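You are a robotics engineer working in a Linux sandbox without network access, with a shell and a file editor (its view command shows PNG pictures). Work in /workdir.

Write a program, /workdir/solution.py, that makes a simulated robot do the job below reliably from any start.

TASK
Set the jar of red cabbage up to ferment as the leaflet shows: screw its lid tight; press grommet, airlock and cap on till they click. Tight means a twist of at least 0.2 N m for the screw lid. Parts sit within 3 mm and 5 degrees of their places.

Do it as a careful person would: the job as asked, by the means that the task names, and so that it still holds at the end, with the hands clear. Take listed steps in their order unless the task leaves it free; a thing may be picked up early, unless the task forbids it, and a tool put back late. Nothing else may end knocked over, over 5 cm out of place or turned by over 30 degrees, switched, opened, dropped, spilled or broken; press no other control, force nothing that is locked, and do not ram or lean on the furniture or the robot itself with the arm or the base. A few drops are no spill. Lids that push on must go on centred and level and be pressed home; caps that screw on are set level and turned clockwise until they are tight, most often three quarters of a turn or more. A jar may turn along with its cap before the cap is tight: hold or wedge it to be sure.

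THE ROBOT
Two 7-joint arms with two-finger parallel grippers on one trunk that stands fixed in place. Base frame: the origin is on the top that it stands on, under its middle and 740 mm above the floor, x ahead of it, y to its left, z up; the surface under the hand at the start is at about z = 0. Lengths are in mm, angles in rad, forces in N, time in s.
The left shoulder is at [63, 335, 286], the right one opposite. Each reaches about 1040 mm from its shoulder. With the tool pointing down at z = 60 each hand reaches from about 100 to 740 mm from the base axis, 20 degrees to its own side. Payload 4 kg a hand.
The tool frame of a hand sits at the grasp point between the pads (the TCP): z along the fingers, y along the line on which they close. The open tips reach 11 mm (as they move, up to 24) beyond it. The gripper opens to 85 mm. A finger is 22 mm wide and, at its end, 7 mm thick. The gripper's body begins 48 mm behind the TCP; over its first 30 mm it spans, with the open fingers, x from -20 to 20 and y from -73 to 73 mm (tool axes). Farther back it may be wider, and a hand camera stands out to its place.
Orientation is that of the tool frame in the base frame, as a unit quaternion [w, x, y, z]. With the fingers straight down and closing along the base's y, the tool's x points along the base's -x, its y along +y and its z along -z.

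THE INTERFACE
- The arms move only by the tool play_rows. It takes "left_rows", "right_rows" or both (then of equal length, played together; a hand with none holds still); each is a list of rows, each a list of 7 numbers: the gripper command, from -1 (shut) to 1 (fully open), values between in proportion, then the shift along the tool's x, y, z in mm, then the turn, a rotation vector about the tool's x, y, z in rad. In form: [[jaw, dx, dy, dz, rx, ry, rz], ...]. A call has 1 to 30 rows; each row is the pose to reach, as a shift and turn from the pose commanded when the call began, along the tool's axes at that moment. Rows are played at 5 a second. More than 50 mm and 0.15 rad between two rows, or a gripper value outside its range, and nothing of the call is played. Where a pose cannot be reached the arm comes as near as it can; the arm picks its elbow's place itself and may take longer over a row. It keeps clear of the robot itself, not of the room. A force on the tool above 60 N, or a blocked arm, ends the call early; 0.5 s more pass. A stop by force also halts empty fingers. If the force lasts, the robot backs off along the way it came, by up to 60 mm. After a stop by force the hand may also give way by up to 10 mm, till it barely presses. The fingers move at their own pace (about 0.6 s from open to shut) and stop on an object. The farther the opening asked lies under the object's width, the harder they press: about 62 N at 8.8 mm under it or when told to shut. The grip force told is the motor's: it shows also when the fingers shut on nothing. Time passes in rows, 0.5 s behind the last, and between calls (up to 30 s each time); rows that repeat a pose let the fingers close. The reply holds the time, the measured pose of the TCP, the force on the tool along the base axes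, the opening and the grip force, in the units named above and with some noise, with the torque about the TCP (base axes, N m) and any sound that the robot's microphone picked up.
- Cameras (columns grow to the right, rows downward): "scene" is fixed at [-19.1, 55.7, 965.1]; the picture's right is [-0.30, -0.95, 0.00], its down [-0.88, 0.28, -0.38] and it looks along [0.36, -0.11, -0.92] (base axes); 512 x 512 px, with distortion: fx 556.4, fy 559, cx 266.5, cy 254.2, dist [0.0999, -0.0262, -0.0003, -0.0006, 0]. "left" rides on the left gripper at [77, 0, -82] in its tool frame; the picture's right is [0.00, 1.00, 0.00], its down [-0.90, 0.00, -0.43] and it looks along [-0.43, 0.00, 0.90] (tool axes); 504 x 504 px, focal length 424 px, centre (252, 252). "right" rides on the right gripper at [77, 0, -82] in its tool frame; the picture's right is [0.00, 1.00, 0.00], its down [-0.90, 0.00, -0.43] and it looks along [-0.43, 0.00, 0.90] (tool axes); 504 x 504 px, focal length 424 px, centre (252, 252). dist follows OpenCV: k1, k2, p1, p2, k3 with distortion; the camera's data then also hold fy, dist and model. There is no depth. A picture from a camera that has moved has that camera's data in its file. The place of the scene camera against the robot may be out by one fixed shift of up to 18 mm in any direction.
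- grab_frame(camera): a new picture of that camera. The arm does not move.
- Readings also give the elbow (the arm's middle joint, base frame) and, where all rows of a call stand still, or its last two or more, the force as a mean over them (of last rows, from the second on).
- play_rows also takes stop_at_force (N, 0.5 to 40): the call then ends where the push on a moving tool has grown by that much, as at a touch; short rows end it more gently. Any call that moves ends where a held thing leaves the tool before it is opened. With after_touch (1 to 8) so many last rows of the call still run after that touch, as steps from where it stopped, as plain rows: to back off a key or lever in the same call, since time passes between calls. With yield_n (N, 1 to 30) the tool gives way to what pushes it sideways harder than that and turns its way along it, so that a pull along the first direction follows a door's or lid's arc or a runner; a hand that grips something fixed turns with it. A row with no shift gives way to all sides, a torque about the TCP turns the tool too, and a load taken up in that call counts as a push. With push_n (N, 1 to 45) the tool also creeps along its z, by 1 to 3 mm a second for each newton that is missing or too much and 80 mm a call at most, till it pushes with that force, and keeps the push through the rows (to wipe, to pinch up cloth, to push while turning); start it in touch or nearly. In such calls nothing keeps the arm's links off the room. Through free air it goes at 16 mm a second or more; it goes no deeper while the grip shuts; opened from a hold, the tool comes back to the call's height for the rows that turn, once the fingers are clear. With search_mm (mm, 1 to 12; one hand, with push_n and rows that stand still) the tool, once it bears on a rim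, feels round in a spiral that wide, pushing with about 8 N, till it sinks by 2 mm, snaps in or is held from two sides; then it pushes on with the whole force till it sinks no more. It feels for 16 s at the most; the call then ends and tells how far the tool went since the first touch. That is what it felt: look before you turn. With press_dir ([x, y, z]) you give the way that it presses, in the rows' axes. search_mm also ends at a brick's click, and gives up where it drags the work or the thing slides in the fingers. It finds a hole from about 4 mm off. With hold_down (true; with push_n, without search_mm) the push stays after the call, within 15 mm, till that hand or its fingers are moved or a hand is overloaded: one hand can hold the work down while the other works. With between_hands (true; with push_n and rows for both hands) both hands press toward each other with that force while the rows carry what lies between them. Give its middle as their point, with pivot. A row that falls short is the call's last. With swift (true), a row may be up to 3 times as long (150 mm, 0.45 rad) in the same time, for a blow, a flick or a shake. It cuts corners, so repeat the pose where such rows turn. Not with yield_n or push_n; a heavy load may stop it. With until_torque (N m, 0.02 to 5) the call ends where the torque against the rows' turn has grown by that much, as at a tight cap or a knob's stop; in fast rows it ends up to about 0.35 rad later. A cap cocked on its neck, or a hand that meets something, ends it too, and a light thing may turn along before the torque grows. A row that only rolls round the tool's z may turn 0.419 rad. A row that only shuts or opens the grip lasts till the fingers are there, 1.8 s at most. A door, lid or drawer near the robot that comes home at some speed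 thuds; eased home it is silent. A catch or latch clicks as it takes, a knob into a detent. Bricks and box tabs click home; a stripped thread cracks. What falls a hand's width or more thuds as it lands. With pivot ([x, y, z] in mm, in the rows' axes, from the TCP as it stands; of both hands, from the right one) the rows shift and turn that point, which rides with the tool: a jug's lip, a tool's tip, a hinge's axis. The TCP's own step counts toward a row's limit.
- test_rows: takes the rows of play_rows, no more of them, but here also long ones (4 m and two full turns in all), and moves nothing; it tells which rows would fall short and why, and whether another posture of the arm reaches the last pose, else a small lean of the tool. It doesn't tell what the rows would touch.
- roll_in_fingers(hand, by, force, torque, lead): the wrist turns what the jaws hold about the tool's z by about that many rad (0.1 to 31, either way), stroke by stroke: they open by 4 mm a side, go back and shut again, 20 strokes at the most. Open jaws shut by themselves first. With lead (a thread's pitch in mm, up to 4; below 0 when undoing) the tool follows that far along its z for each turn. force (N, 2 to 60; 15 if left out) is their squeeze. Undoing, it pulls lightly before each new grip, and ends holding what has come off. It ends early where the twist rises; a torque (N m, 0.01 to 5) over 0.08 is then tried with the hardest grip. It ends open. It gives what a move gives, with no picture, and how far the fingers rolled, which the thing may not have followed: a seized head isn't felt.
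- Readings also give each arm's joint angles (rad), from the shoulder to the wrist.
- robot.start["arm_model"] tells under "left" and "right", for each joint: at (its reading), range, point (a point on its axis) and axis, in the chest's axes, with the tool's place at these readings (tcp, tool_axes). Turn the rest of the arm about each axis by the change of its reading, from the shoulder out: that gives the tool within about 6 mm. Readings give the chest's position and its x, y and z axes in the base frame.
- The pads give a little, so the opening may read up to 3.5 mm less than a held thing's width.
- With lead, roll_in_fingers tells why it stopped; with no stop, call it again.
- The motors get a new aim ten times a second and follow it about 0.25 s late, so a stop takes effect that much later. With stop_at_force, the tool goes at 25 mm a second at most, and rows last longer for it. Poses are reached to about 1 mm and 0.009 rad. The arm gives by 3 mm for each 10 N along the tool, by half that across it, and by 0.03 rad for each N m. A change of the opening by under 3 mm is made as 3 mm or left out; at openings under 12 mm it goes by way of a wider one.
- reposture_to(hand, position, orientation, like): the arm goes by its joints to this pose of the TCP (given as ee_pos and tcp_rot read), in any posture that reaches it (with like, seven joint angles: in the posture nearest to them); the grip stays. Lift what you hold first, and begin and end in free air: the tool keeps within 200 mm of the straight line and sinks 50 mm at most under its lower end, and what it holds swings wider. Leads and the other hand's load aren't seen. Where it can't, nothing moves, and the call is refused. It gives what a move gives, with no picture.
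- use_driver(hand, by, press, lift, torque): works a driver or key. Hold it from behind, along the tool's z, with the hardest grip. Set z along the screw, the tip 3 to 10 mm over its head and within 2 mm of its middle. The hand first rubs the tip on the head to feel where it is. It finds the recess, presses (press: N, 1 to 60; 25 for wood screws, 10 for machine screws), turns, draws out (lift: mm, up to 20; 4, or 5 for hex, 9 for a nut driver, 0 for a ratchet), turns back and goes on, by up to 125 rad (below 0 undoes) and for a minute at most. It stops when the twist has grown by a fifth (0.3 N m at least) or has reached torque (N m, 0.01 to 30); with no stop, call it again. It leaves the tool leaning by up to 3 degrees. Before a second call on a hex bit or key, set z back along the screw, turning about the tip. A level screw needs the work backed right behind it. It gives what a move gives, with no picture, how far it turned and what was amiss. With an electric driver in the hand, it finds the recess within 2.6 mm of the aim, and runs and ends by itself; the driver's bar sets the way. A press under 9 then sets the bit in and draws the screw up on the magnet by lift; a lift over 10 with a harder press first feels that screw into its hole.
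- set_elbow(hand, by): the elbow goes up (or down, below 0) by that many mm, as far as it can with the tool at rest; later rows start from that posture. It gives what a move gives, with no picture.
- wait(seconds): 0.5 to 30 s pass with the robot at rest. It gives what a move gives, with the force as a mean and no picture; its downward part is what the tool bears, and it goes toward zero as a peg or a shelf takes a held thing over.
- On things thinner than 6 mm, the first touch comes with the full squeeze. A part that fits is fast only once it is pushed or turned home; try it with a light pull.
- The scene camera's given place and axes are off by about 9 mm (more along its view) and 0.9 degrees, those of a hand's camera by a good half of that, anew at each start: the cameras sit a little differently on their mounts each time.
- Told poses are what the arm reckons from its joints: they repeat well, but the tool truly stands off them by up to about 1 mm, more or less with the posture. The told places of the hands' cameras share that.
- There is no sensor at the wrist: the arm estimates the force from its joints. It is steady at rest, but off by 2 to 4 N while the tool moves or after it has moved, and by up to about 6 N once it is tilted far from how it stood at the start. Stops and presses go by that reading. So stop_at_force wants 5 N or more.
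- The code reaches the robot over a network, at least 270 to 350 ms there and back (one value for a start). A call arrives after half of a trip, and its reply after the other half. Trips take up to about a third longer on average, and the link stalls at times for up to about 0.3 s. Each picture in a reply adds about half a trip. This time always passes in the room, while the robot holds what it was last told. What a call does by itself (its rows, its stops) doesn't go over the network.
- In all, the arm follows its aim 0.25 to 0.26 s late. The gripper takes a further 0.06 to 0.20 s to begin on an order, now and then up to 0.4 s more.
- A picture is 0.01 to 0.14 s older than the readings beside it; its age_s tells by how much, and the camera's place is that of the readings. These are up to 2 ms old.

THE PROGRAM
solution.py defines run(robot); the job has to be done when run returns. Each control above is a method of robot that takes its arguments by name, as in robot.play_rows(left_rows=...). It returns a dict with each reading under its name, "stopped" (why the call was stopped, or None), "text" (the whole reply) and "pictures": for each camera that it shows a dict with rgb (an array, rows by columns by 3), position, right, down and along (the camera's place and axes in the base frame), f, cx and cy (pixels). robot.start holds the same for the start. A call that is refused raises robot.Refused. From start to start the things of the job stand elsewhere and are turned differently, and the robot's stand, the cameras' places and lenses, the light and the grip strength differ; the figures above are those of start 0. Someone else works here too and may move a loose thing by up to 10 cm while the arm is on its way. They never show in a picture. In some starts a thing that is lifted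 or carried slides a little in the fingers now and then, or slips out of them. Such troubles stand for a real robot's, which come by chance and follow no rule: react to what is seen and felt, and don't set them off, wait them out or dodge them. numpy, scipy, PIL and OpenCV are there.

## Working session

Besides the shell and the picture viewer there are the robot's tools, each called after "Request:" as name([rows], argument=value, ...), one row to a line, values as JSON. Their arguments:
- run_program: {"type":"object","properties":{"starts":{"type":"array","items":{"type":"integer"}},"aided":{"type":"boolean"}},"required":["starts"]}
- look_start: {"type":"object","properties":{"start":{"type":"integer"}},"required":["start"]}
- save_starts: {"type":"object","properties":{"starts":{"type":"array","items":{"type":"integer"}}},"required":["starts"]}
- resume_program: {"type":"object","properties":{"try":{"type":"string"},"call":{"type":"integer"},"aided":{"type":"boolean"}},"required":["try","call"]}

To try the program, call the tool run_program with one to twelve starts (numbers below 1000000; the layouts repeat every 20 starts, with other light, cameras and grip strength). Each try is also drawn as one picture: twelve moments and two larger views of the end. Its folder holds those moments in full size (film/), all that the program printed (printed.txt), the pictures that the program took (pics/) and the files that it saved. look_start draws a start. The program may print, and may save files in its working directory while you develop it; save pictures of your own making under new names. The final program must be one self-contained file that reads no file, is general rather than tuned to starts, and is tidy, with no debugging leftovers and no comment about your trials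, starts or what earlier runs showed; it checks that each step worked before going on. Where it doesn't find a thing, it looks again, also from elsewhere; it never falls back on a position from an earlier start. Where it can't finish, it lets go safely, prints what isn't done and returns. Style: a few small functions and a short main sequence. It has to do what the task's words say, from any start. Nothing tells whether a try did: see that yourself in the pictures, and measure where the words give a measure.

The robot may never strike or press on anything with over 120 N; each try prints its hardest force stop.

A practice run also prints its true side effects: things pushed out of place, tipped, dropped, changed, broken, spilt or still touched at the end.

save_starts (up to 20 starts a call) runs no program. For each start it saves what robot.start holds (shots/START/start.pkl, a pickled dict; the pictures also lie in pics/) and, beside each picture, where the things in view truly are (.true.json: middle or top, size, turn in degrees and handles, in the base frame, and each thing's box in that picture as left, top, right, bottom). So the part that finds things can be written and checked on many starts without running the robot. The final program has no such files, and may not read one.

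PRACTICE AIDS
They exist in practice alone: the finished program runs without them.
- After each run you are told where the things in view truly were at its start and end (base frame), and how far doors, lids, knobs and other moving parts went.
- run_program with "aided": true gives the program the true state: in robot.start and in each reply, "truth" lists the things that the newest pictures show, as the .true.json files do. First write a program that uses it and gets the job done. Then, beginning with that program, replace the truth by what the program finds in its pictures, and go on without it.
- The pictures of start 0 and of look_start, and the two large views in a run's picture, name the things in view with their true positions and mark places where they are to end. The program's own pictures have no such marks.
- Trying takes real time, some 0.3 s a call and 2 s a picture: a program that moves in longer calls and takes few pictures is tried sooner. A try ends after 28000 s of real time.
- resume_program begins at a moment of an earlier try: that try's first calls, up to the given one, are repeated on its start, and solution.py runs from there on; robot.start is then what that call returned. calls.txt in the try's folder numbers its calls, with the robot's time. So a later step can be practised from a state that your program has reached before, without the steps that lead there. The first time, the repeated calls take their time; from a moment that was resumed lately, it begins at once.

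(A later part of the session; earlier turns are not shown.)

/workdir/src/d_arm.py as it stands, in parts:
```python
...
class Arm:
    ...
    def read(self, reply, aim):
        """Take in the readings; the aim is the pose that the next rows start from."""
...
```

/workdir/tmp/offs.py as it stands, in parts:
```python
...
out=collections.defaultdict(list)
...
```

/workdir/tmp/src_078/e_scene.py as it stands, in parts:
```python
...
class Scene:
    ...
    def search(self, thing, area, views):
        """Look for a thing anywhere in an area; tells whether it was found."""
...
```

Request:
run_program(starts=[179,180,181,182,183,184,185,186,187,188,189,190], aided=true)

```text
start 179: the program ran to its end; ended at 1116 s after 400 calls; force stops 0; side effects: none; picture: runs/090_start179/film.png
truly, at the start (base frame, mm): jar of red cabbage middle [231.0, -90.0, 70.0], turned -99.0 degrees; press grid middle [308.0, -229.0, 16.0], turned 4.0 degrees; stoneware weight middle [400.0, -336.0, 13.0], turned 64.0 degrees; sealing ring middle [183.0, 47.0, 19.0], turned -89.0 degrees; float middle [123.0, 259.0, 17.0], turned -34.0 degrees; screw lid middle [260.0, -343.0, 22.0], turned 76.0 degrees; grommet middle [294.0, 22.0, 36.0], turned -89.0 degrees; airlock cup middle [208.0, -212.0, 18.0], turned -115.0 degrees; airlock cap middle [77.0, 200.0, 8.0], turned 112.0 degrees; leaflet middle [467.0, 4.0, 133.0], turned -88.0 degrees; leaflet middle [671.0, 80.0, 133.0], turned 90.0 degrees; drying rest middle [228.0, 48.0, 17.0], turned -89.0 degrees; orange t-shirt middle [707.0, -319.0, 36.0], its own corners (two of the hem, then the upper outer ends) [[786.0, -314.0, 5.0], [714.0, -322.0, 5.0], [658.0, -221.0, 5.0], [762.0, -396.0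, 5.0]], the middle of its top edge [623.0, -296.0, 9.0], 20% lying open; enamel basin middle [710.0, -310.0, 40.0], turned 90.0 degrees
truly, at the end (base frame, mm): jar of red cabbage middle [233.0, -90.0, 70.0], turned -99.0 degrees; float middle [234.0, -90.0, 204.0], turned -26.0 degrees; screw lid middle [233.0, -90.0, 142.0], turned -116.0 degrees; grommet middle [233.0, -90.0, 166.0], turned -90.0 degrees; airlock cup middle [233.0, -90.0, 190.0], turned 93.0 degrees; airlock cap middle [233.0, -90.0, 222.0], turned 109.0 degrees; knurled nut middle [205.0, -590.0, 205.0], turned -90.0 degrees; copper hopper middle [205.0, -590.0, 144.0], turned -90.0 degrees; coffee mill middle [205.0, -590.0, 103.0], turned -90.0 degrees; grounds drawer middle [187.0, -590.0, 44.0], turned -90.0 degrees; scrap tray middle [190.0, -755.0, 14.0], turned -90.0 degrees; new burr middle [170.0, -460.0, 41.0], turned -90.0 degrees
screw lid: it slipped out of the fingers
float: the arm fell short
float: the arm fell short

start 180: the program ran to its end; ended at 944 s after 365 calls; force stops 0; side effects: none; picture: runs/090_start180/film.png
truly, at the start (base frame, mm): jar of red cabbage middle [268.0, -102.0, 70.0], turned -90.0 degrees; press grid middle [478.0, -232.0, 16.0], turned 173.0 degrees; stoneware weight middle [384.0, -371.0, 13.0], turned 63.0 degrees; sealing ring middle [186.0, 112.0, 19.0], turned -90.0 degrees; float middle [430.0, -145.0, 17.0], turned -90.0 degrees; screw lid middle [301.0, -233.0, 22.0], turned -8.0 degrees; grommet middle [296.0, 86.0, 36.0], turned -90.0 degrees; airlock cup middle [321.0, 183.0, 18.0], turned 48.0 degrees; airlock cap middle [156.0, -37.0, 8.0], turned 179.0 degrees; leaflet middle [454.0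, 94.0, 133.0], turned -90.0 degrees; leaflet middle [721.0, 80.0, 133.0], turned 90.0 degrees; new burr middle [220.0, -460.0, 41.0], turned -90.0 degrees; coffee mill middle [255.0, -590.0, 103.0], turned -90.0 degrees; drying rest middle [231.0, 113.0, 17.0], turned -90.0 degrees
truly, at the end (base frame, mm): jar of red cabbage middle [269.0, -102.0, 70.0], turned -89.0 degrees; screw lid middle [269.0, -102.0, 142.0], turned 165.0 degrees; grommet middle [269.0, -102.0, 166.0], turned -90.0 degrees; airlock cup middle [269.0, -102.0, 190.0], turned -175.0 degrees; airlock cap middle [269.0, -102.0, 222.0], turned -152.0 degrees; copper hopper middle [255.0, -590.0, 144.0], turned -90.0 degrees; coffee mill middle [255.0, -590.0, 103.0], turned -90.0 degrees; grounds drawer middle [237.0, -590.0, 44.0], turned -90.0 degrees; scrap tray middle [240.0, -755.0, 14.0], turned -90.0 degrees; new burr middle [220.0, -460.0, 41.0], turned -90.0 degrees

start 181: the program ran to its end; ended at 1066 s after 409 calls; force stops 0; side effects: none; picture: runs/090_start181/film.png
truly, at the start (base frame, mm): jar of red cabbage middle [280.0, -29.0, 70.0], turned -88.0 degrees; press grid middle [355.0, -247.0, 16.0], turned -90.0 degrees; stoneware weight middle [181.0, -161.0, 13.0], turned -171.0 degrees; sealing ring middle [260.0, 100.0, 19.0], turned -90.0 degrees; float middle [182.0, 239.0, 17.0], turned 13.0 degrees; screw lid middle [226.0, -281.0, 22.0], turned 58.0 degrees; grommet middle [370.0, 73.0, 36.0], turned -90.0 degrees; airlock cup middle [247.0, 192.0, 18.0], turned 142.0 degrees; airlock cap middle [134.0, -26.0, 8.0], turned -89.0 degrees; leaflet middle [529.0, 80.0, 133.0], turned -90.0 degrees; drying rest middle [305.0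, 100.0, 17.0], turned -90.0 degrees; leaflet middle [721.0, 130.0, 133.0], turned 90.0 degrees; new burr middle [220.0, -410.0, 41.0], turned -90.0 degrees; copper hopper middle [255.0, -540.0, 144.0], turned -90.0 degrees; orange t-shirt middle [757.0, -269.0, 36.0], its own corners (two of the hem, then the upper outer ends) [[836.0, -264.0, 5.0], [764.0, -272.0, 5.0], [708.0, -171.0, 5.0], [812.0, -346.0, 5.0]], the middle of its top edge [673.0, -246.0, 9.0], 20% lying open
truly, at the end (base frame, mm): jar of red cabbage middle [281.0, -31.0, 70.0], turned -89.0 degrees; screw lid middle [281.0, -31.0, 142.0], turned -130.0 degrees; grommet middle [281.0, -31.0, 166.0], turned -90.0 degrees; airlock cup middle [281.0, -31.0, 190.0], turned 150.0 degrees; airlock cap middle [281.0, -31.0, 222.0], turned -88.0 degrees; knurled nut middle [255.0, -540.0, 205.0], turned -90.0 degrees; copper hopper middle [255.0, -540.0, 144.0], turned -90.0 degrees; coffee mill middle [255.0, -540.0, 103.0], turned -90.0 degrees; grounds drawer middle [237.0, -540.0, 44.0], turned -90.0 degrees; scrap tray middle [240.0, -705.0, 14.0], turned -90.0 degrees
screw lid: the screw lid is not where it was
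airlock cap: a part popped out

start 182: the program ran to its end; ended at 1081 s after 389 calls; force stops 0; side effects: none; picture: runs/090_start182/film.png
truly, at the start (base frame, mm): jar of red cabbage middle [325.0, 14.0, 70.0], turned -111.0 degrees; press grid middle [445.0, -201.0, 16.0], turned 171.0 degrees; stoneware weight middle [285.0, -226.0, 13.0], turned 79.0 degrees; sealing ring middle [260.0, 150.0, 19.0], turned -90.0 degrees; float middle [166.0, 223.0, 17.0], turned -128.0 degrees; screw lid middle [104.0, -133.0, 22.0], turned -109.0 degrees; grommet middle [370.0, 123.0, 36.0], turned -90.0 degrees; airlock cup middle [249.0, 238.0, 18.0], turned -10.0 degrees; airlock cap middle [200.0, -19.0, 8.0], turned -127.0 degrees; leaflet middle [521.0, 122.0, 133.0], turned -92.0 degrees; leaflet middle [721.0, 180.0, 133.0], turned 90.0 degrees; drying rest middle [305.0, 150.0, 17.0], turned -90.0 degrees
truly, at the end (base frame, mm): jar of red cabbage middle [325.0, 14.0, 70.0], turned -111.0 degrees; screw lid middle [325.0, 14.0, 142.0], turned 65.0 degrees; grommet middle [325.0, 14.0, 166.0], turned -88.0 degrees; airlock cup middle [325.0, 14.0, 190.0], turned 165.0 degrees; airlock cap middle [325.0, 14.0, 222.0], turned -127.0 degrees; knurled nut middle [255.0, -490.0, 205.0], turned -90.0 degrees; copper hopper middle [255.0, -490.0, 144.0], turned -90.0 degrees; coffee mill middle [255.0, -490.0, 103.0], turned -90.0 degrees; grounds drawer middle [237.0, -490.0, 44.0], turned -90.0 degrees; scrap tray middle [240.0, -655.0, 14.0], turned -90.0 degrees
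grommet: it slipped out of the fingers

start 183: the program ran to its end; ended at 913 s after 342 calls; force stops 0; side effects: none; picture: runs/090_start183/film.png
truly, at the start (base frame, mm): jar of red cabbage middle [301.0, 64.0, 70.0], turned -95.0 degrees; press grid middle [403.0, -177.0, 16.0], turned -14.0 degrees; stoneware weight middle [305.0, -236.0, 13.0], turned 117.0 degrees; sealing ring middle [256.0, 210.0, 19.0], turned -89.0 degrees; float middle [30.0, 125.0, 17.0], turned 179.0 degrees; screw lid middle [173.0, -60.0, 22.0], turned 178.0 degrees; grommet middle [367.0, 185.0, 36.0], turned -89.0 degrees; airlock cup middle [272.0, 357.0, 18.0], turned -53.0 degrees; airlock cap middle [192.0, 56.0, 8.0], turned 24.0 degrees; leaflet middle [518.0, 166.0, 133.0], turned -88.0 degrees; drying rest middle [301.0, 211.0, 17.0], turned -89.0 degrees; leaflet middle [721.0, 230.0, 133.0], turned 90.0 degrees; copper hopper middle [255.0, -440.0, 144.0], turned -90.0 degrees
truly, at the end (base frame, mm): jar of red cabbage middle [301.0, 65.0, 70.0], turned -94.0 degrees; stoneware weight middle [301.0, 66.0, 122.0], turned 118.0 degrees; screw lid middle [301.0, 65.0, 142.0], turned -3.0 degrees; grommet middle [301.0, 66.0, 166.0], turned -90.0 degrees; airlock cup middle [301.0, 66.0, 190.0], turned 166.0 degrees; airlock cap middle [301.0, 66.0, 222.0], turned 24.0 degrees; copper hopper middle [255.0, -440.0, 144.0], turned -90.0 degrees; scrap tray middle [240.0, -605.0, 14.0], turned -90.0 degrees; coffee mill middle [255.0, -440.0, 103.0], turned -90.0 degrees; grounds drawer middle [237.0, -440.0, 44.0], turned -90.0 degrees

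start 184: the program ran to its end; ended at 894 s after 359 calls; force stops 0; side effects: none; picture: runs/090_start184/film.png
truly, at the start (base frame, mm): jar of red cabbage middle [297.0, -6.0, 70.0], turned -87.0 degrees; press grid middle [333.0, -161.0, 16.0], turned -104.0 degrees; stoneware weight middle [422.0, -168.0, 13.0], turned 27.0 degrees; sealing ring middle [227.0, 146.0, 19.0], turned -76.0 degrees; float middle [167.0, 5.0, 17.0], turned 109.0 degrees; screw lid middle [125.0, -120.0, 22.0], turned 72.0 degrees; grommet middle [340.0, 147.0, 36.0], turned -76.0 degrees; airlock cup middle [183.0, 288.0, 18.0], turned 88.0 degrees; airlock cap middle [331.0, 289.0, 8.0], turned 153.0 degrees; leaflet middle [518.0, 123.0, 133.0], turned -90.0 degrees; drying rest middle [271.0, 157.0, 17.0], turned -76.0 degrees; leaflet middle [721.0, 180.0, 133.0], turned 90.0 degrees; new burr middle [220.0, -360.0, 41.0], turned -90.0 degrees
truly, at the end (base frame, mm): jar of red cabbage middle [297.0, -6.0, 70.0], turned -88.0 degrees; stoneware weight middle [297.0, -6.0, 122.0], turned 26.0 degrees; float middle [297.0, -6.0, 204.0], turned 101.0 degrees; screw lid middle [297.0, -6.0, 142.0], turned -117.0 degrees; grommet middle [297.0, -6.0, 166.0], turned -74.0 degrees; airlock cup middle [297.0, -6.0, 190.0], turned 131.0 degrees; airlock cap middle [297.0, -6.0, 222.0], turned 159.0 degrees; knurled nut middle [255.0, -490.0, 205.0], turned -90.0 degrees; copper hopper middle [255.0, -490.0, 144.0], turned -90.0 degrees; coffee mill middle [255.0, -490.0, 103.0], turned -90.0 degrees; grounds drawer middle [237.0, -490.0, 44.0], turned -90.0 degrees; scrap tray middle [240.0, -655.0, 14.0], turned -90.0 degrees

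start 185: the program ran to its end; ended at 984 s after 393 calls; force stops 0; side effects: none; picture: runs/090_start185/film.png
truly, at the start (base frame, mm): jar of red cabbage middle [269.0, -46.0, 70.0], turned -83.0 degrees; press grid middle [280.0, -270.0, 16.0], turned 141.0 degrees; stoneware weight middle [95.0, -106.0, 13.0], turned -92.0 degrees; sealing ring middle [141.0, 110.0, 19.0], turned -93.0 degrees; float middle [119.0, 5.0, 17.0], turned 100.0 degrees; screw lid middle [430.0, -236.0, 22.0], turned 81.0 degrees; grommet middle [250.0, 77.0, 36.0], turned -93.0 degrees; airlock cup middle [334.0, 265.0, 18.0], turned 159.0 degrees; airlock cap middle [148.0, 208.0, 8.0], turned -48.0 degrees; leaflet middle [523.0, 61.0, 133.0], turned -91.0 degrees; drying rest middle [186.0, 107.0, 17.0], turned -93.0 degrees
truly, at the end (base frame, mm): jar of red cabbage middle [270.0, -46.0, 70.0], turned -83.0 degrees; stoneware weight middle [269.0, -45.0, 122.0], turned -91.0 degrees; float middle [270.0, -45.0, 204.0], turned 98.0 degrees; screw lid middle [270.0, -46.0, 142.0], turned -107.0 degrees; grommet middle [270.0, -46.0, 166.0], turned -90.0 degrees; airlock cup middle [270.0, -46.0, 190.0], turned 150.0 degrees; airlock cap middle [270.0, -46.0, 222.0], turned -48.0 degrees; knurled nut middle [255.0, -540.0, 205.0], turned -90.0 degrees; copper hopper middle [255.0, -540.0, 144.0], turned -90.0 degrees; coffee mill middle [255.0, -540.0, 103.0], turned -90.0 degrees; grounds drawer middle [237.0, -540.0, 44.0], turned -90.0 degrees; scrap tray middle [240.0, -705.0, 14.0], turned -90.0 degrees

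start 186: the program ran to its end; ended at 894 s after 344 calls; force stops 0; side effects: none; picture: runs/090_start186/film.png
truly, at the start (base frame, mm): jar of red cabbage middle [284.0, -27.0, 70.0], turned -68.0 degrees; press grid middle [90.0, -75.0, 16.0], turned -113.0 degrees; stoneware weight middle [473.0, -133.0, 13.0], turned -168.0 degrees; sealing ring middle [222.0, 114.0, 19.0], turned -85.0 degrees; float middle [132.0, 222.0, 17.0], turned 87.0 degrees; screw lid middle [211.0, -251.0, 22.0], turned 170.0 degrees; grommet middle [334.0, 97.0, 36.0], turned -85.0 degrees; airlock cup middle [319.0, 245.0, 18.0], turned -50.0 degrees; airlock cap middle [290.0, 326.0, 8.0], turned -120.0 degrees; leaflet middle [529.0, 130.0, 133.0], turned -90.0 degrees; drying rest middle [267.0, 118.0, 17.0], turned -85.0 degrees; orange t-shirt middle [757.0, -219.0, 36.0], its own corners (two of the hem, then the upper outer ends) [[836.0, -215.0, 5.0], [764.0, -223.0, 5.0], [708.0, -121.0, 5.0], [812.0, -296.0, 5.0]], the middle of its top edge [673.0, -196.0, 9.0], 20% lying open; enamel basin middle [760.0, -210.0, 40.0], turned 90.0 degrees
truly, at the end (base frame, mm): jar of red cabbage middle [284.0, -27.0, 70.0], turned -68.0 degrees; stoneware weight middle [284.0, -26.0, 122.0], turned -167.0 degrees; float middle [285.0, -27.0, 204.0], turned 86.0 degrees; screw lid middle [284.0, -27.0, 142.0], turned -18.0 degrees; grommet middle [284.0, -27.0, 166.0], turned -90.0 degrees; airlock cup middle [284.0, -27.0, 190.0], turned 150.0 degrees; airlock cap middle [284.0, -27.0, 222.0], turned -120.0 degrees; knurled nut middle [255.0, -490.0, 205.0], turned -90.0 degrees; copper hopper middle [255.0, -490.0, 144.0], turned -90.0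 degrees; coffee mill middle [255.0, -490.0, 103.0], turned -90.0 degrees; grounds drawer middle [237.0, -490.0, 44.0], turned -90.0 degrees; scrap tray middle [240.0, -655.0, 14.0], turned -90.0 degrees

start 187: the program ran to its end; ended at 892 s after 344 calls; force stops 0; side effects: none; picture: runs/090_start187/film.png
truly, at the start (base frame, mm): jar of red cabbage middle [332.0, -30.0, 70.0], turned -96.0 degrees; press grid middle [327.0, -224.0, 16.0], turned 162.0 degrees; stoneware weight middle [454.0, -225.0, 13.0], turned 5.0 degrees; sealing ring middle [191.0, 99.0, 19.0], turned -89.0 degrees; float middle [351.0, 204.0, 17.0], turned -148.0 degrees; screw lid middle [161.0, -118.0, 22.0], turned -126.0 degrees; grommet middle [302.0, 75.0, 36.0], turned -89.0 degrees; airlock cup middle [174.0, 239.0, 18.0], turned 97.0 degrees; airlock cap middle [273.0, 218.0, 8.0], turned 98.0 degrees; leaflet middle [529.0, 80.0, 133.0], turned -90.0 degrees; drying rest middle [236.0, 100.0, 17.0], turned -89.0 degrees; leaflet middle [721.0, 130.0, 133.0], turned 90.0 degrees
truly, at the end (base frame, mm): jar of red cabbage middle [333.0, -30.0, 70.0], turned -95.0 degrees; stoneware weight middle [333.0, -30.0, 122.0], turned 6.0 degrees; screw lid middle [333.0, -30.0, 142.0], turned 49.0 degrees; grommet middle [333.0, -30.0, 166.0], turned -90.0 degrees; airlock cup middle [333.0, -30.0, 190.0], turned 135.0 degrees; airlock cap middle [333.0, -30.0, 222.0], turned 98.0 degrees; knurled nut middle [255.0, -540.0, 205.0], turned -90.0 degrees; copper hopper middle [255.0, -540.0, 144.0], turned -90.0 degrees; coffee mill middle [255.0, -540.0, 103.0], turned -90.0 degrees; grounds drawer middle [237.0, -540.0, 44.0], turned -90.0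 degrees; scrap tray middle [240.0, -705.0, 14.0], turned -90.0 degrees

start 188: the program ran to its end; ended at 1255 s after 455 calls; force stops 0; side effects: none; picture: runs/090_start188/film.png
truly, at the start (base frame, mm): jar of red cabbage middle [321.0, -73.0, 70.0], turned -92.0 degrees; press grid middle [373.0, -202.0, 16.0], turned -74.0 degrees; stoneware weight middle [384.0, -309.0, 13.0], turned 98.0 degrees; sealing ring middle [262.0, 86.0, 19.0], turned -89.0 degrees; float middle [308.0, 173.0, 17.0], turned -101.0 degrees; screw lid middle [218.0, -301.0, 22.0], turned -82.0 degrees; grommet middle [372.0, 61.0, 36.0], turned -89.0 degrees; airlock cup middle [171.0, 66.0, 18.0], turned 84.0 degrees; airlock cap middle [255.0, 205.0, 8.0], turned 87.0 degrees; leaflet middle [529.0, 30.0, 133.0], turned -90.0 degrees; drying rest middle [307.0, 87.0, 17.0], turned -89.0 degrees; orange t-shirt middle [757.0, -319.0, 36.0], its own corners (two of the hem, then the upper outer ends) [[836.0, -314.0, 5.0], [764.0, -322.0, 5.0], [708.0, -221.0, 5.0], [812.0, -396.0, 5.0]], the middle of its top edge [673.0, -296.0, 9.0], 20% lying open; enamel basin middle [760.0, -310.0, 40.0], turned 90.0 degrees; leaflet middle [721.0, 80.0, 133.0], turned 90.0 degrees
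truly, at the end (base frame, mm): jar of red cabbage middle [321.0, -73.0, 70.0], turned -91.0 degrees; float middle [321.0, -73.0, 205.0], turned -104.0 degrees; screw lid middle [321.0, -73.0, 142.0], turned 89.0 degrees; grommet middle [321.0, -73.0, 166.0], turned -90.0 degrees; airlock cup middle [321.0, -73.0, 190.0], turned 151.0 degrees; airlock cap middle [321.0, -73.0, 222.0], turned 89.0 degrees; knurled nut middle [255.0, -590.0, 205.0], turned -90.0 degrees; copper hopper middle [255.0, -590.0, 144.0], turned -90.0 degrees; coffee mill middle [255.0, -590.0, 103.0], turned -90.0 degrees; grounds drawer middle [237.0, -590.0, 44.0], turned -90.0 degrees; scrap tray middle [240.0, -755.0, 14.0], turned -90.0 degrees; new burr middle [220.0, -460.0, 41.0], turned -90.0 degrees
screw lid: it slipped out of the fingers
float: the float is not where it was
float: it lies another way

start 189: the program ran to its end; ended at 1451 s after 589 calls; force stops 0; side effects: none; picture: runs/090_start189/film.png
truly, at the start (base frame, mm): jar of red cabbage middle [306.0, 48.0, 70.0], turned -110.0 degrees; press grid middle [387.0, -221.0, 16.0], turned -110.0 degrees; stoneware weight middle [458.0, -105.0, 13.0], turned -165.0 degrees; sealing ring middle [179.0, 219.0, 19.0], turned -80.0 degrees; float middle [165.0, 34.0, 17.0], turned 164.0 degrees; screw lid middle [141.0, -84.0, 22.0], turned -75.0 degrees; grommet middle [292.0, 211.0, 36.0], turned -80.0 degrees; airlock cup middle [195.0, 357.0, 18.0], turned -113.0 degrees; airlock cap middle [320.0, 374.0, 8.0], turned 43.0 degrees; leaflet middle [529.0, 180.0, 133.0], turned -90.0 degrees; drying rest middle [223.0, 226.0, 17.0], turned -80.0 degrees; leaflet middle [721.0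, 230.0, 133.0], turned 90.0 degrees
truly, at the end (base frame, mm): jar of red cabbage middle [307.0, 49.0, 70.0], turned -110.0 degrees; float middle [308.0, 49.0, 204.0], turned 162.0 degrees; screw lid middle [307.0, 49.0, 142.0], turned 97.0 degrees; grommet middle [307.0, 49.0, 166.0], turned -77.0 degrees; airlock cup middle [307.0, 49.0, 190.0], turned -44.0 degrees; airlock cap middle [307.0, 49.0, 222.0], turned 43.0 degrees; copper hopper middle [255.0, -440.0, 144.0], turned -90.0 degrees; scrap tray middle [240.0, -605.0, 14.0], turned -90.0 degrees; coffee mill middle [255.0, -440.0, 103.0], turned -90.0 degrees; grounds drawer middle [237.0, -440.0, 44.0], turned -90.0 degrees
airlock cup: it stuck 20 mm too high
airlock cup: it stuck 20 mm too high
airlock cup: it stuck 20 mm too high
airlock cup: the airlock cup is not where it was

start 190: the program ran to its end; ended at 885 s after 338 calls; force stops 0; side effects: none; picture: runs/090_start190/film.png
truly, at the start (base frame, mm): jar of red cabbage middle [277.0, -51.0, 70.0], turned -114.0 degrees; press grid middle [379.0, -315.0, 16.0], turned -102.0 degrees; stoneware weight middle [441.0, -176.0, 13.0], turned 177.0 degrees; sealing ring middle [253.0, 97.0, 19.0], turned -92.0 degrees; float middle [54.0, 133.0, 17.0], turned -127.0 degrees; screw lid middle [255.0, -264.0, 22.0], turned -129.0 degrees; grommet middle [362.0, 66.0, 36.0], turned -92.0 degrees; airlock cup middle [102.0, 121.0, 18.0], turned 23.0 degrees; airlock cap middle [295.0, 275.0, 8.0], turned 13.0 degrees; leaflet middle [529.0, 80.0, 133.0], turned -90.0 degrees; drying rest middle [298.0, 95.0, 17.0], turned -92.0 degrees
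truly, at the end (base frame, mm): jar of red cabbage middle [277.0, -51.0, 70.0], turned -115.0 degrees; stoneware weight middle [277.0, -50.0, 122.0], turned 176.0 degrees; float middle [278.0, -50.0, 205.0], turned -126.0 degrees; screw lid middle [277.0, -51.0, 142.0], turned 49.0 degrees; grommet middle [277.0, -51.0, 166.0], turned -90.0 degrees; airlock cup middle [277.0, -51.0, 190.0], turned 151.0 degrees; airlock cap middle [277.0, -51.0, 222.0], turned 13.0 degrees; knurled nut middle [255.0, -540.0, 205.0], turned -90.0 degrees; copper hopper middle [255.0, -540.0, 144.0], turned -90.0 degrees; coffee mill middle [255.0, -540.0, 103.0], turned -90.0 degrees; grounds drawer middle [237.0, -540.0, 44.0], turned -90.0 degrees; scrap tray middle [240.0, -705.0, 14.0], turned -90.0 degrees
```

```bash
cd /workdir
cat > tmp/dr2.py <<'E'
import glob,re,sys,numpy as np
for f in sorted(glob.glob(f'/workdir/runs/{sys.argv[1]}*/log.txt')):
    step=''; out=[]; pecks={}; off={}; L=open(f,errors='ignore').read().split('\n')
    for i,l in enumerate(L):
        m=re.search(r'>> (set_on|screw|press|settle_ring|centre_float|take|put_back) +(?:left |right )?(.*)',l)
        if m: step=m.group(1)[:3]+':'+m.group(2).split()[-1]
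        if step.startswith('set:') and ' . play' in l and '] stop' in l and '] stop' not in L[i-1]: pecks[step[4:]]=pecks.get(step[4:],0)+1
        m=re.search(r'DRIFT (\w+) \[(.*?)\] now off \[(.*?)\] since (\w+)',l)
        if m:
            d=[int(float(v)) for v in m.group(2).split()]; o=[int(float(v)) for v in m.group(3).split()]
            if m.group(1)!='cabbage': off[m.group(1)]=(o,l.split()[0])
            if m.group(1)=='grid': out.append('%s@%s%s%s'%(step,l.split()[0],'' if m.group(4)=='None' or int(m.group(4))>=int(l.split()[0])-2 else '~',tuple(o)))
    print(f.split('/')[-2][-3:],{k:v for k,v in pecks.items() if v>1},' '.join(out).replace(', ',','))
E
python tmp/dr2.py 090; python tmp/offs.py 090 | sed 's/np.float64//g'
```

```text
179 {'ring': 4} set:grid@47(1,0) set:grid@48(1,-1) set:weight@73(1,0) scr:lid@194(1,0) scr:lid@198(1,0) scr:lid@199(0,0) scr:lid@204(1,0) scr:lid@206(0,0) scr:lid@209(0,1) scr:lid@210(1,0) scr:lid@220(0,0) scr:lid@221(0,0) pre:cup@312(-1,-1) pre:cup@313(0,1)
180 {'ring': 4, 'grommet': 7} set:grid@45(0,0) set:grid@46(0,1) scr:lid@150(0,1) scr:lid@151(0,1) scr:lid@180(0,1) scr:lid@183(0,1)
181 {'ring': 4, 'grommet': 6} set:grid@47(0,0) set:weight@71(1,-2) scr:lid@188(1,-1) scr:lid@189(0,-2) scr:lid@221(1,-1) scr:lid@224(1,-2)
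182 {'ring': 4, 'grommet': 3} set:grid@46(-1,0) scr:lid@172(-1,-1) scr:lid@174(-1,0) scr:lid@175(-1,-1) scr:lid@180(-1,0) scr:lid@181(-1,-1) scr:lid@182(-1,-1) scr:lid@185(0,0)
183 {'ring': 4} set:grid@47(-1,1) set:grid@48(0,1) scr:lid@153(-1,0) scr:lid@154(0,1) scr:lid@164(-1,0) scr:lid@165(0,0) scr:lid@175(-1,0) scr:lid@176(0,0) scr:lid@183(-1,0) scr:lid@187(0,1)
184 {'ring': 4, 'grommet': 6} set:grid@47(0,0) scr:lid@153(-1,1) scr:lid@154(0,0) scr:lid@164(-1,0) scr:lid@165(0,0)
185 {'ring': 4, 'grommet': 19} set:grid@46(0,1) set:weight@71(0,0) scr:lid@150(0,1) scr:lid@151(0,0) scr:lid@155(-1,0) scr:lid@156(0,0) scr:lid@166(-1,1) scr:lid@167(0,1) scr:lid@175(0,0) scr:lid@177(-1,0) scr:lid@178(0,1)
186 {'ring': 4, 'grommet': 2} set:grid@47(0,0) scr:lid@153(0,1) scr:lid@154(0,0) scr:lid@175(-1,0) scr:lid@176(0,0) scr:lid@183(-1,0) scr:lid@184(0,1)
187 {'ring': 4} set:grid@48(0,-1) set:grid@49(0,0) scr:lid@152(0,-1) scr:lid@155(0,0) scr:lid@162(0,-1) scr:lid@166(0,0) scr:lid@185(0,0) scr:lid@186(0,-1) scr:lid@188(0,0)
188 {'ring': 4, 'grommet': 11} set:grid@48(-1,0) scr:lid@190(-1,-1) scr:lid@193(0,0) scr:lid@194(-1,-1) scr:lid@212(0,0) scr:lid@215(-1,-1) scr:lid@216(0,0)
189 {'ring': 4, 'cup': 58} set:grid@47(-1,0) scr:lid@153(0,1) scr:lid@154(-1,0) scr:lid@164(-1,0) scr:lid@176(0,1) scr:lid@183(-1,1) scr:lid@184(0,1) scr:lid@186(-1,0)
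190 {'ring': 4} set:grid@45(-2,0) set:weight@70(-1,0) scr:lid@152(-1,0) scr:lid@153(-1,0) scr:lid@163(-1,1) scr:lid@164(-1,0)
grid     n12 mean [ -0.2   0.2 121. ] sd [0.6 0.7 0. ] z 121.0 121.0 tilt 0 worst [((1.4), '181'), ((1.4), '185'), ((1.0), '183'), ((1.0), '180'), ((1.0), '186')]
weight   n12 mean [  0.    0.2 122. ] sd [0.6 0.9 0. ] z 122.0 122.0 tilt 0 worst [((2.2), '181'), ((1.4), '180'), ((1.4), '185'), ((1.0), '179'), ((1.0), '186')]
ring     n12 mean [ -0.1   0.4 137. ] sd [0.3 0.5 0. ] z 137.0 137.0 tilt 0 worst [((1.0), '181'), ((1.0), '186'), ((1.0), '185'), ((1.0), '183'), ((1.0), '189')]
lid      n12 mean [  0.   0. 142.] sd [0. 0. 0.] z 142.0 142.0 tilt 0 worst [((0.0), '179'), ((0.0), '180'), ((0.0), '181'), ((0.0), '182'), ((0.0), '183')]
grommet  n12 mean [  0.    0.1 166. ] sd [0.  0.3 0. ] z 166.0 166.0 tilt 0 worst [((1.0), '183'), ((0.0), '179'), ((0.0), '181'), ((0.0), '180'), ((0.0), '182')]
cup      n12 mean [  0.    0.1 190. ] sd [0.  0.3 0. ] z 190.0 190.0 tilt 0 worst [((1.0), '183'), ((0.0), '179'), ((0.0), '181'), ((0.0), '180'), ((0.0), '182')]
float    n12 mean [  0.4   0.3 204.2] sd [0.5 0.7 0.4] z 204.0 205.0 tilt 0 worst [((2.0), '183'), ((1.4), '181'), ((1.4), '190'), ((1.0), '185'), ((1.0), '186')]
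cap      n12 mean [  0.    0.1 222. ] sd [0.  0.3 0. ] z 222.0 222.0 tilt 0 worst [((1.0), '183'), ((0.0), '179'), ((0.0), '181'), ((0.0), '180'), ((0.0), '182')]
```

```bash
cd /workdir; L=runs/090_start189/log.txt; a=$(grep -an '>> take  airlock cup' $L | head -1 | cut -d: -f1); sed -n "$a,\$p" $L | grep -av ' \. play.*\]  *$' | cut -c1-165 | awk '/stop  the/{n++; if(n%6!=1) next} {print}' | head -90
```

```text
230   660 >> take  airlock cup
230   660 plan right lean -1.25 open 50 handicap 1.5 tool z [-1.   3.9 -9.2]
232   668    . repo r [191.3 340.8 340.1] F [-2.3  0.3 -1. ] Tz -0.08 w 85.1 g0 q [-0.  -0.1]   
233   672    . play r [191.9 340.4 259.6] F [-1.2  0.9 -0.4] Tz 0.07 w 50.2 g0 q [-0.1 -0.1] stop  
234   679    . play r [191.7 340.8 120.3] F [-0.6  0.  -0.5] Tz 0.0 w 50.2 g0 q [-0.1  0. ] stop  
235   679 attitude airlock cup 90.0 err [ 1.6 -0.5  0. ] true [195.0, 357.0, 18.0] tilt 90
235   679 fit pic45 airlock cup 0.45 moved [0. 0. 0.] tilt 90.0 err [ 1.6 -0.5  0. ] true [195.0, 357.0, 18.0] tilt 90
236   684    . play r [193.2 340.2  60.5] F [-0.9  0.2 -0.5] Tz -0.06 w 50.2 g0 q [-0.1  0. ] stop  
237   684 fit pic46 airlock cup 0.51 moved [-0.   0.4  0. ] tilt 90.0 err [ 1.7 -0.2  0. ] true [195.0, 357.0, 18.0] tilt 90
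239   688    . play r [193.3 340.3  30.3] F [-0.8  1.1 -0.7] Tz -0.04 w 50.2 g0 q [-0.1  0.1] stop  
241   693 >> set_on  right airlock cup
242   693 fit pic47 airlock cup 0.48/47/49 moved [ 0.3 -0.   0.8] tilt 89.9 err [1.8 0.  0.8] true [195.0, 357.0, 108.0] tilt 90
244   703    . repo r [310.6 109.2 339.7] F [-0.6  0.3 -2.8] Tz -0.06 w 36.0 g17 q [-0.   1.2]   
246   705 fit pic48 airlock cup 0.25/25/29 moved [-0.3  0.1 -0.2] tilt 28.8 err [-1.5  0.8 -0.3] true [315.0, 108.0, 222.0] tilt 29
246   705 fit pic48 screw lid 0.52 moved [0.1 0.3 0. ] tilt 0.0 err [ 0.4 -0.8  0. ] true [307.0, 49.0, 142.0] tilt 0
248   709 fit pic49 airlock cup 0.30/29/31 moved [-0.5  0.2  0.2] tilt 0.0 err [-2.1  1.  -0.5] true [309.0, 48.0, 226.0] tilt 0
248   709 fit pic49 screw lid 0.53 moved [ 3.1 -0.7  0. ] tilt 0.0 err [ 3.4 -1.5  0. ] true [307.0, 49.0, 142.0] tilt 0
250   713    . play r [298.9  50.4 227. ] F [-1.3  0.  -1.3] Tz 0.01 w 36.0 g17 q [0.1 0.6] stop  the force on the tool changed by as 
259   728    . play r [298.2  50.2 226.9] F [-1.6 -0.5 -2. ] Tz 0.17 w 36.0 g17 q [0.1 0.6] stop  the force on the tool changed by as 
268   744    . play r [299.   49.2 227.1] F [-0.5  0.7 -1.5] Tz -0.17 w 36.0 g17 q [0.1 0.6] stop  the force on the tool changed by as 
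272   750 DRIFT weight [1. 0.] now off [0. 0.] since 271
277   759    . play r [300.1  48.7 226.9] F [-1.1 -0.1 -1.7] Tz -0.01 w 36.0 g17 q [0.1 0.5] stop  the force on the tool changed by as 
286   774    . play r [301.5  49.8 226.9] F [-1.8  0.7 -1.3] Tz -0.17 w 36.0 g17 q [0.1 0.5] stop  the force on the tool changed by as 
295   790    . play r [300.7  51.7 226.7] F [-0.1 -0.9 -2. ] Tz 0.08 w 36.0 g17 q [0.  0.5] stop  the force on the tool changed by as 
304   805    . play r [299.6  53.5 226.6] F [-1.3 -0.3 -1.3] Tz -0.01 w 36.0 g17 q [0.  0.5] stop  the force on the tool changed by as 
305   807 !! set_on it stuck 20 mm too high
306   810 >> set_on  right airlock cup
307   810 fit pic50 airlock cup 0.29/29/29 moved [-0.2  0.2 -0.2] tilt 0.5 err [-1.9  1.5 -1.5] true [313.0, 50.0, 271.0] tilt 0
309   814    . repo r [315.5 108.2 340.2] F [-1.6 -0.3 -3.1] Tz 0.05 w 36.0 g17 q [-0.   1.3]   
311   816 fit pic51 airlock cup 0.25/24/26 moved [ 0.8 -0.6 -0.3] tilt 28.7 err [-1.   0.9 -0.6] true [319.0, 107.0, 222.0] tilt 29
311   816 fit pic51 screw lid 0.50 moved [-3.5  1.6  0. ] tilt 0.0 err [-0.1  0.1  0. ] true [307.0, 49.0, 142.0] tilt 0
313   820 fit pic52 airlock cup 0.25/24/29 moved [-0.6  0.4 -0. ] tilt 0.0 err [-2.   0.7 -0.7] true [308.0, 50.0, 226.0] tilt 0
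313   820 fit pic52 screw lid 0.52 moved [ 3.1 -1.2  0. ] tilt 0.0 err [ 3.  -1.1  0. ] true [307.0, 49.0, 142.0] tilt 0
321   834    . play r [299.8  51.2 226.9] F [-0.1  0.7 -1.3] Tz -0.18 w 36.0 g17 q [0.1 0.6] stop  the force on the tool changed by as 
330   850    . play r [298.9  51.8 226.8] F [-1.8  0.2 -2.7] Tz -0.04 w 36.0 g18 q [0.1 0.6] stop  the force on the tool changed by as 
339   865    . play r [297.1  51.7 226.7] F [-2.2  0.1 -2. ] Tz 0.08 w 36.0 g17 q [0.1 0.5] stop  the force on the tool changed by as 
348   881    . play r [298.   49.3 227. ] F [-0.8  1.1 -1. ] Tz -0.2 w 36.0 g17 q [0.1 0.5] stop  the force on the tool changed by as 
357   896    . play r [298.3  48.1 226.8] F [-0.5 -0.4 -1.7] Tz 0.06 w 36.0 g17 q [0.1 0.5] stop  the force on the tool changed by as 
366   912    . play r [300.9  48.9 226.7] F [-1.3  0.1 -1.3] Tz -0.08 w 36.0 g17 q [0.  0.5] stop  the force on the tool changed by as 
370   918 !! set_on it stuck 20 mm too high
371   921 >> set_on  right airlock cup
372   921 fit pic53 airlock cup 0.28/27/31 moved [-0.   0.   0.2] tilt 0.4 err [-1.4  0.6 -1. ] true [312.0, 50.0, 271.0] tilt 0
374   926    . repo r [314.6 108.3 340.2] F [-0.6 -1.7 -3.4] Tz 0.13 w 36.0 g17 q [-0.   1.2]   
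376   928 fit pic54 airlock cup 0.28/27/29 moved [ 0.6 -0.3 -0.3] tilt 28.8 err [-0.5  0.1 -0. ] true [318.0, 108.0, 222.0] tilt 29
376   928 fit pic54 screw lid 0.50 moved [-2.3  0.6  0. ] tilt 0.0 err [ 0.7 -0.5  0. ] true [307.0, 49.0, 142.0] tilt 0
378   931 fit pic55 airlock cup 0.26/26/28 moved [-0.7  0.4 -0.1] tilt 0.4 err [-1.4  1.4 -1.1] true [308.0, 48.0, 226.0] tilt 0
378   931 fit pic55 screw lid 0.51 moved [ 2.8 -0.6  0. ] tilt 0.0 err [ 3.5 -1.2  0. ] true [307.0, 49.0, 142.0] tilt 0
383   941    . play r [299.7  49.8 226.7] F [-1.7  1.8 -2. ] Tz -0.36 w 36.0 g17 q [0.1 0.6] stop  the force on the tool changed by as 
392   956    . play r [300.7  49.8 226.6] F [-1.1 -0.2 -3.1] Tz -0.08 w 36.0 g17 q [0.1 0.6] stop  the force on the tool changed by as 
401   972    . play r [301.8  51.5 226.9] F [-0.9  0.8 -1.5] Tz -0.13 w 36.0 g17 q [0.1 0.6] stop  the force on the tool changed by as 
410   987    . play r [299.9  52.8 226.7] F [-0.3 -0.4 -2.5] Tz -0.13 w 36.0 g17 q [0.1 0.6] stop  the force on the tool changed by as 
419  1002    . play r [298.3  52.1 226.9] F [-1.  -0.6 -1.6] Tz -0.07 w 36.0 g17 q [0.1 0.5] stop  the force on the tool changed by as 
428  1018    . play r [296.5  51.2 225.9] F [ 0.   0.1 -2.6] Tz -0.19 w 36.0 g17 q [0.  0.5] stop  the force on the tool changed by as 
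435  1030 !! set_on it stuck 20 mm too high
436  1033 >> put_back  right airlock cup
438  1034   REFUSED reposture_to it found no way there; nothing moved
439  1038    . repo r [236.  139.8 340. ] F [-1.2 -1.2 -2.7] Tz 0.17 w 35.6 g17 q [-0.   0.4]   
440  1041    . repo r [193.5 339.9 340.3] F [-0.3  0.6 -2.3] Tz 0.12 w 35.6 g17 q [-0.  -0.1]   
442  1048    . play r [193.2 340.5  30.8] F [-1.4 -0.3 -1.1] Tz 0.04 w 35.6 g17 q [-0.1  0.1] stop  the force on the tool changed by as 
444  1053 >> take  airlock cup
444  1053 plan right lean -1.25 open 50 handicap 1.5 tool z [-1.   3.9 -9.1]
446  1060    . repo r [193.3 341.  340.3] F [-0.3  1.1 -1.5] Tz 0.07 w 50.2 g0 q [-0.  -0.1]   
447  1070    . play r [194.  340.2 122.1] F [-1.7  0.8 -0.1] Tz 0.12 w 50.2 g0 q [-0.1  0. ] stop  
448  1070 attitude airlock cup 90.0 err [ 1.7 -0.4  1.6] true [193.0, 358.0, 18.0] tilt 90
448  1070 fit pic56 airlock cup 0.48 moved [-0.  0.  0.] tilt 89.6 err [ 1.7 -0.4  1.6] true [193.0, 358.0, 18.0] tilt 90
449  1075    . play r [191.2 341.2  61.8] F [-0.8 -0.1 -1.2] Tz -0.02 w 50.2 g0 q [-0.1  0. ] stop  
450  1075 fit pic57 airlock cup 0.09 moved [4.9 1.9 0. ] tilt 89.6 err [-43.  -82.2   1.6] true [242.0, 442.0, 18.0] tilt 90
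450  1075 !! take the airlock cup is not where it was
451  1078 >> survey    
453  1089    . repo r [  60.  -639.7  380. ] F [ 0.4 -0.4 -2.1] Tz 0.01 w 50.2 g0 q [0.1 0. ]   
455  1100    . repo l [289.9 130.2 339.6] F [-0.8  0.   0.7] Tz -0.13 w 84.8 g0 q [-0.8  2.6]   
457  1104    . repo l [289.8 130.1 340. ] F [-1.2  2.1  0.9] Tz -0.17 w 84.8 g0 q [-0.8  1.6]   
459  1109    . repo l [289.7 130.  339.7] F [0.5 1.2 1.5] Tz 0.1 w 84.8 g0 q [-0.8  0.5]   
461  1114    . repo l [290.  129.6 339.9] F [-1.9  2.3  1.4] Tz 0.01 w 84.8 g0 q [-0.7 -0.5]   
463  1118    . repo l [290.1 130.2 340.3] F [-0.6  0.1  0.9] Tz 0.01 w 84.8 g0 q [-0.7 -1.6]   
465  1123    . repo l [289.8 129.7 339.9] F [-0.7  2.3  2.3] Tz -0.09 w 84.8 g0 q [-0.7 -2.6]   
467  1132    . repo l [ 60.3 639.8 379.9] F [-1.   0.6  1.4] Tz 0.02 w 84.8 g0 q [0.1 0. ]   
469  1143    . repo r [ 290.1 -129.8  340.2] F [-0.5 -1.3 -1.7] Tz 0.09 w 84.8 g0 q [-0.9 -2.6]   
471  1147    . repo r [ 289.8 -129.9  340.1] F [-0.7 -0.3 -1.4] Tz 0.04 w 84.8 g0 q [-0.9 -1.6]   
473  1152    . repo r [ 289.9 -130.3  339.9] F [-0.4 -1.1 -1.1] Tz 0.11 w 84.8 g0 q [-0.6 -0.5]   
475  1156    . repo r [ 290.2 -129.5  340.3] F [-1.  -0.5 -1.7] Tz 0.11 w 84.8 g0 q [-0.6  0.5]   
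477  1161    . repo r [ 290.  -130.3  339.7] F [-1.5 -0.1 -0.4] Tz 0.14 w 84.8 g0 q [-0.6  1.6]   
479  1166    . repo r [ 289.8 -130.   339.7] F [-1.5 -1.4 -1.5] Tz 0.15 w 84.8 g0 q [-0.6  2.6]   
480  1166 search leaflet (array([530.7, 179.5, 133. ]), 0)  44 32 39 29 29 0
480  1166 search screw lid (array([306.9,  49. , 142. ]), 0)  58
480  1166 search drying rest (array([223.3, 226.4,  17. ]), 0)  35 70 17 15 23 25
480  1166 search airlock cup (array([242.2, 441.9,  18. ]), 90)  28 13 12 0 2 6 44 10 1 0 2 6 4 0 0 0 11 0
480  1166    TRUE airlock cup [242.0, 442.0, 18.0] tilt 90
480  1166 search float (array([165.1,  34.2,  17. ]), 0)  59
480  1166 search airlock cap (array([319.5, 373.6,   7.5]), 0)  49
```

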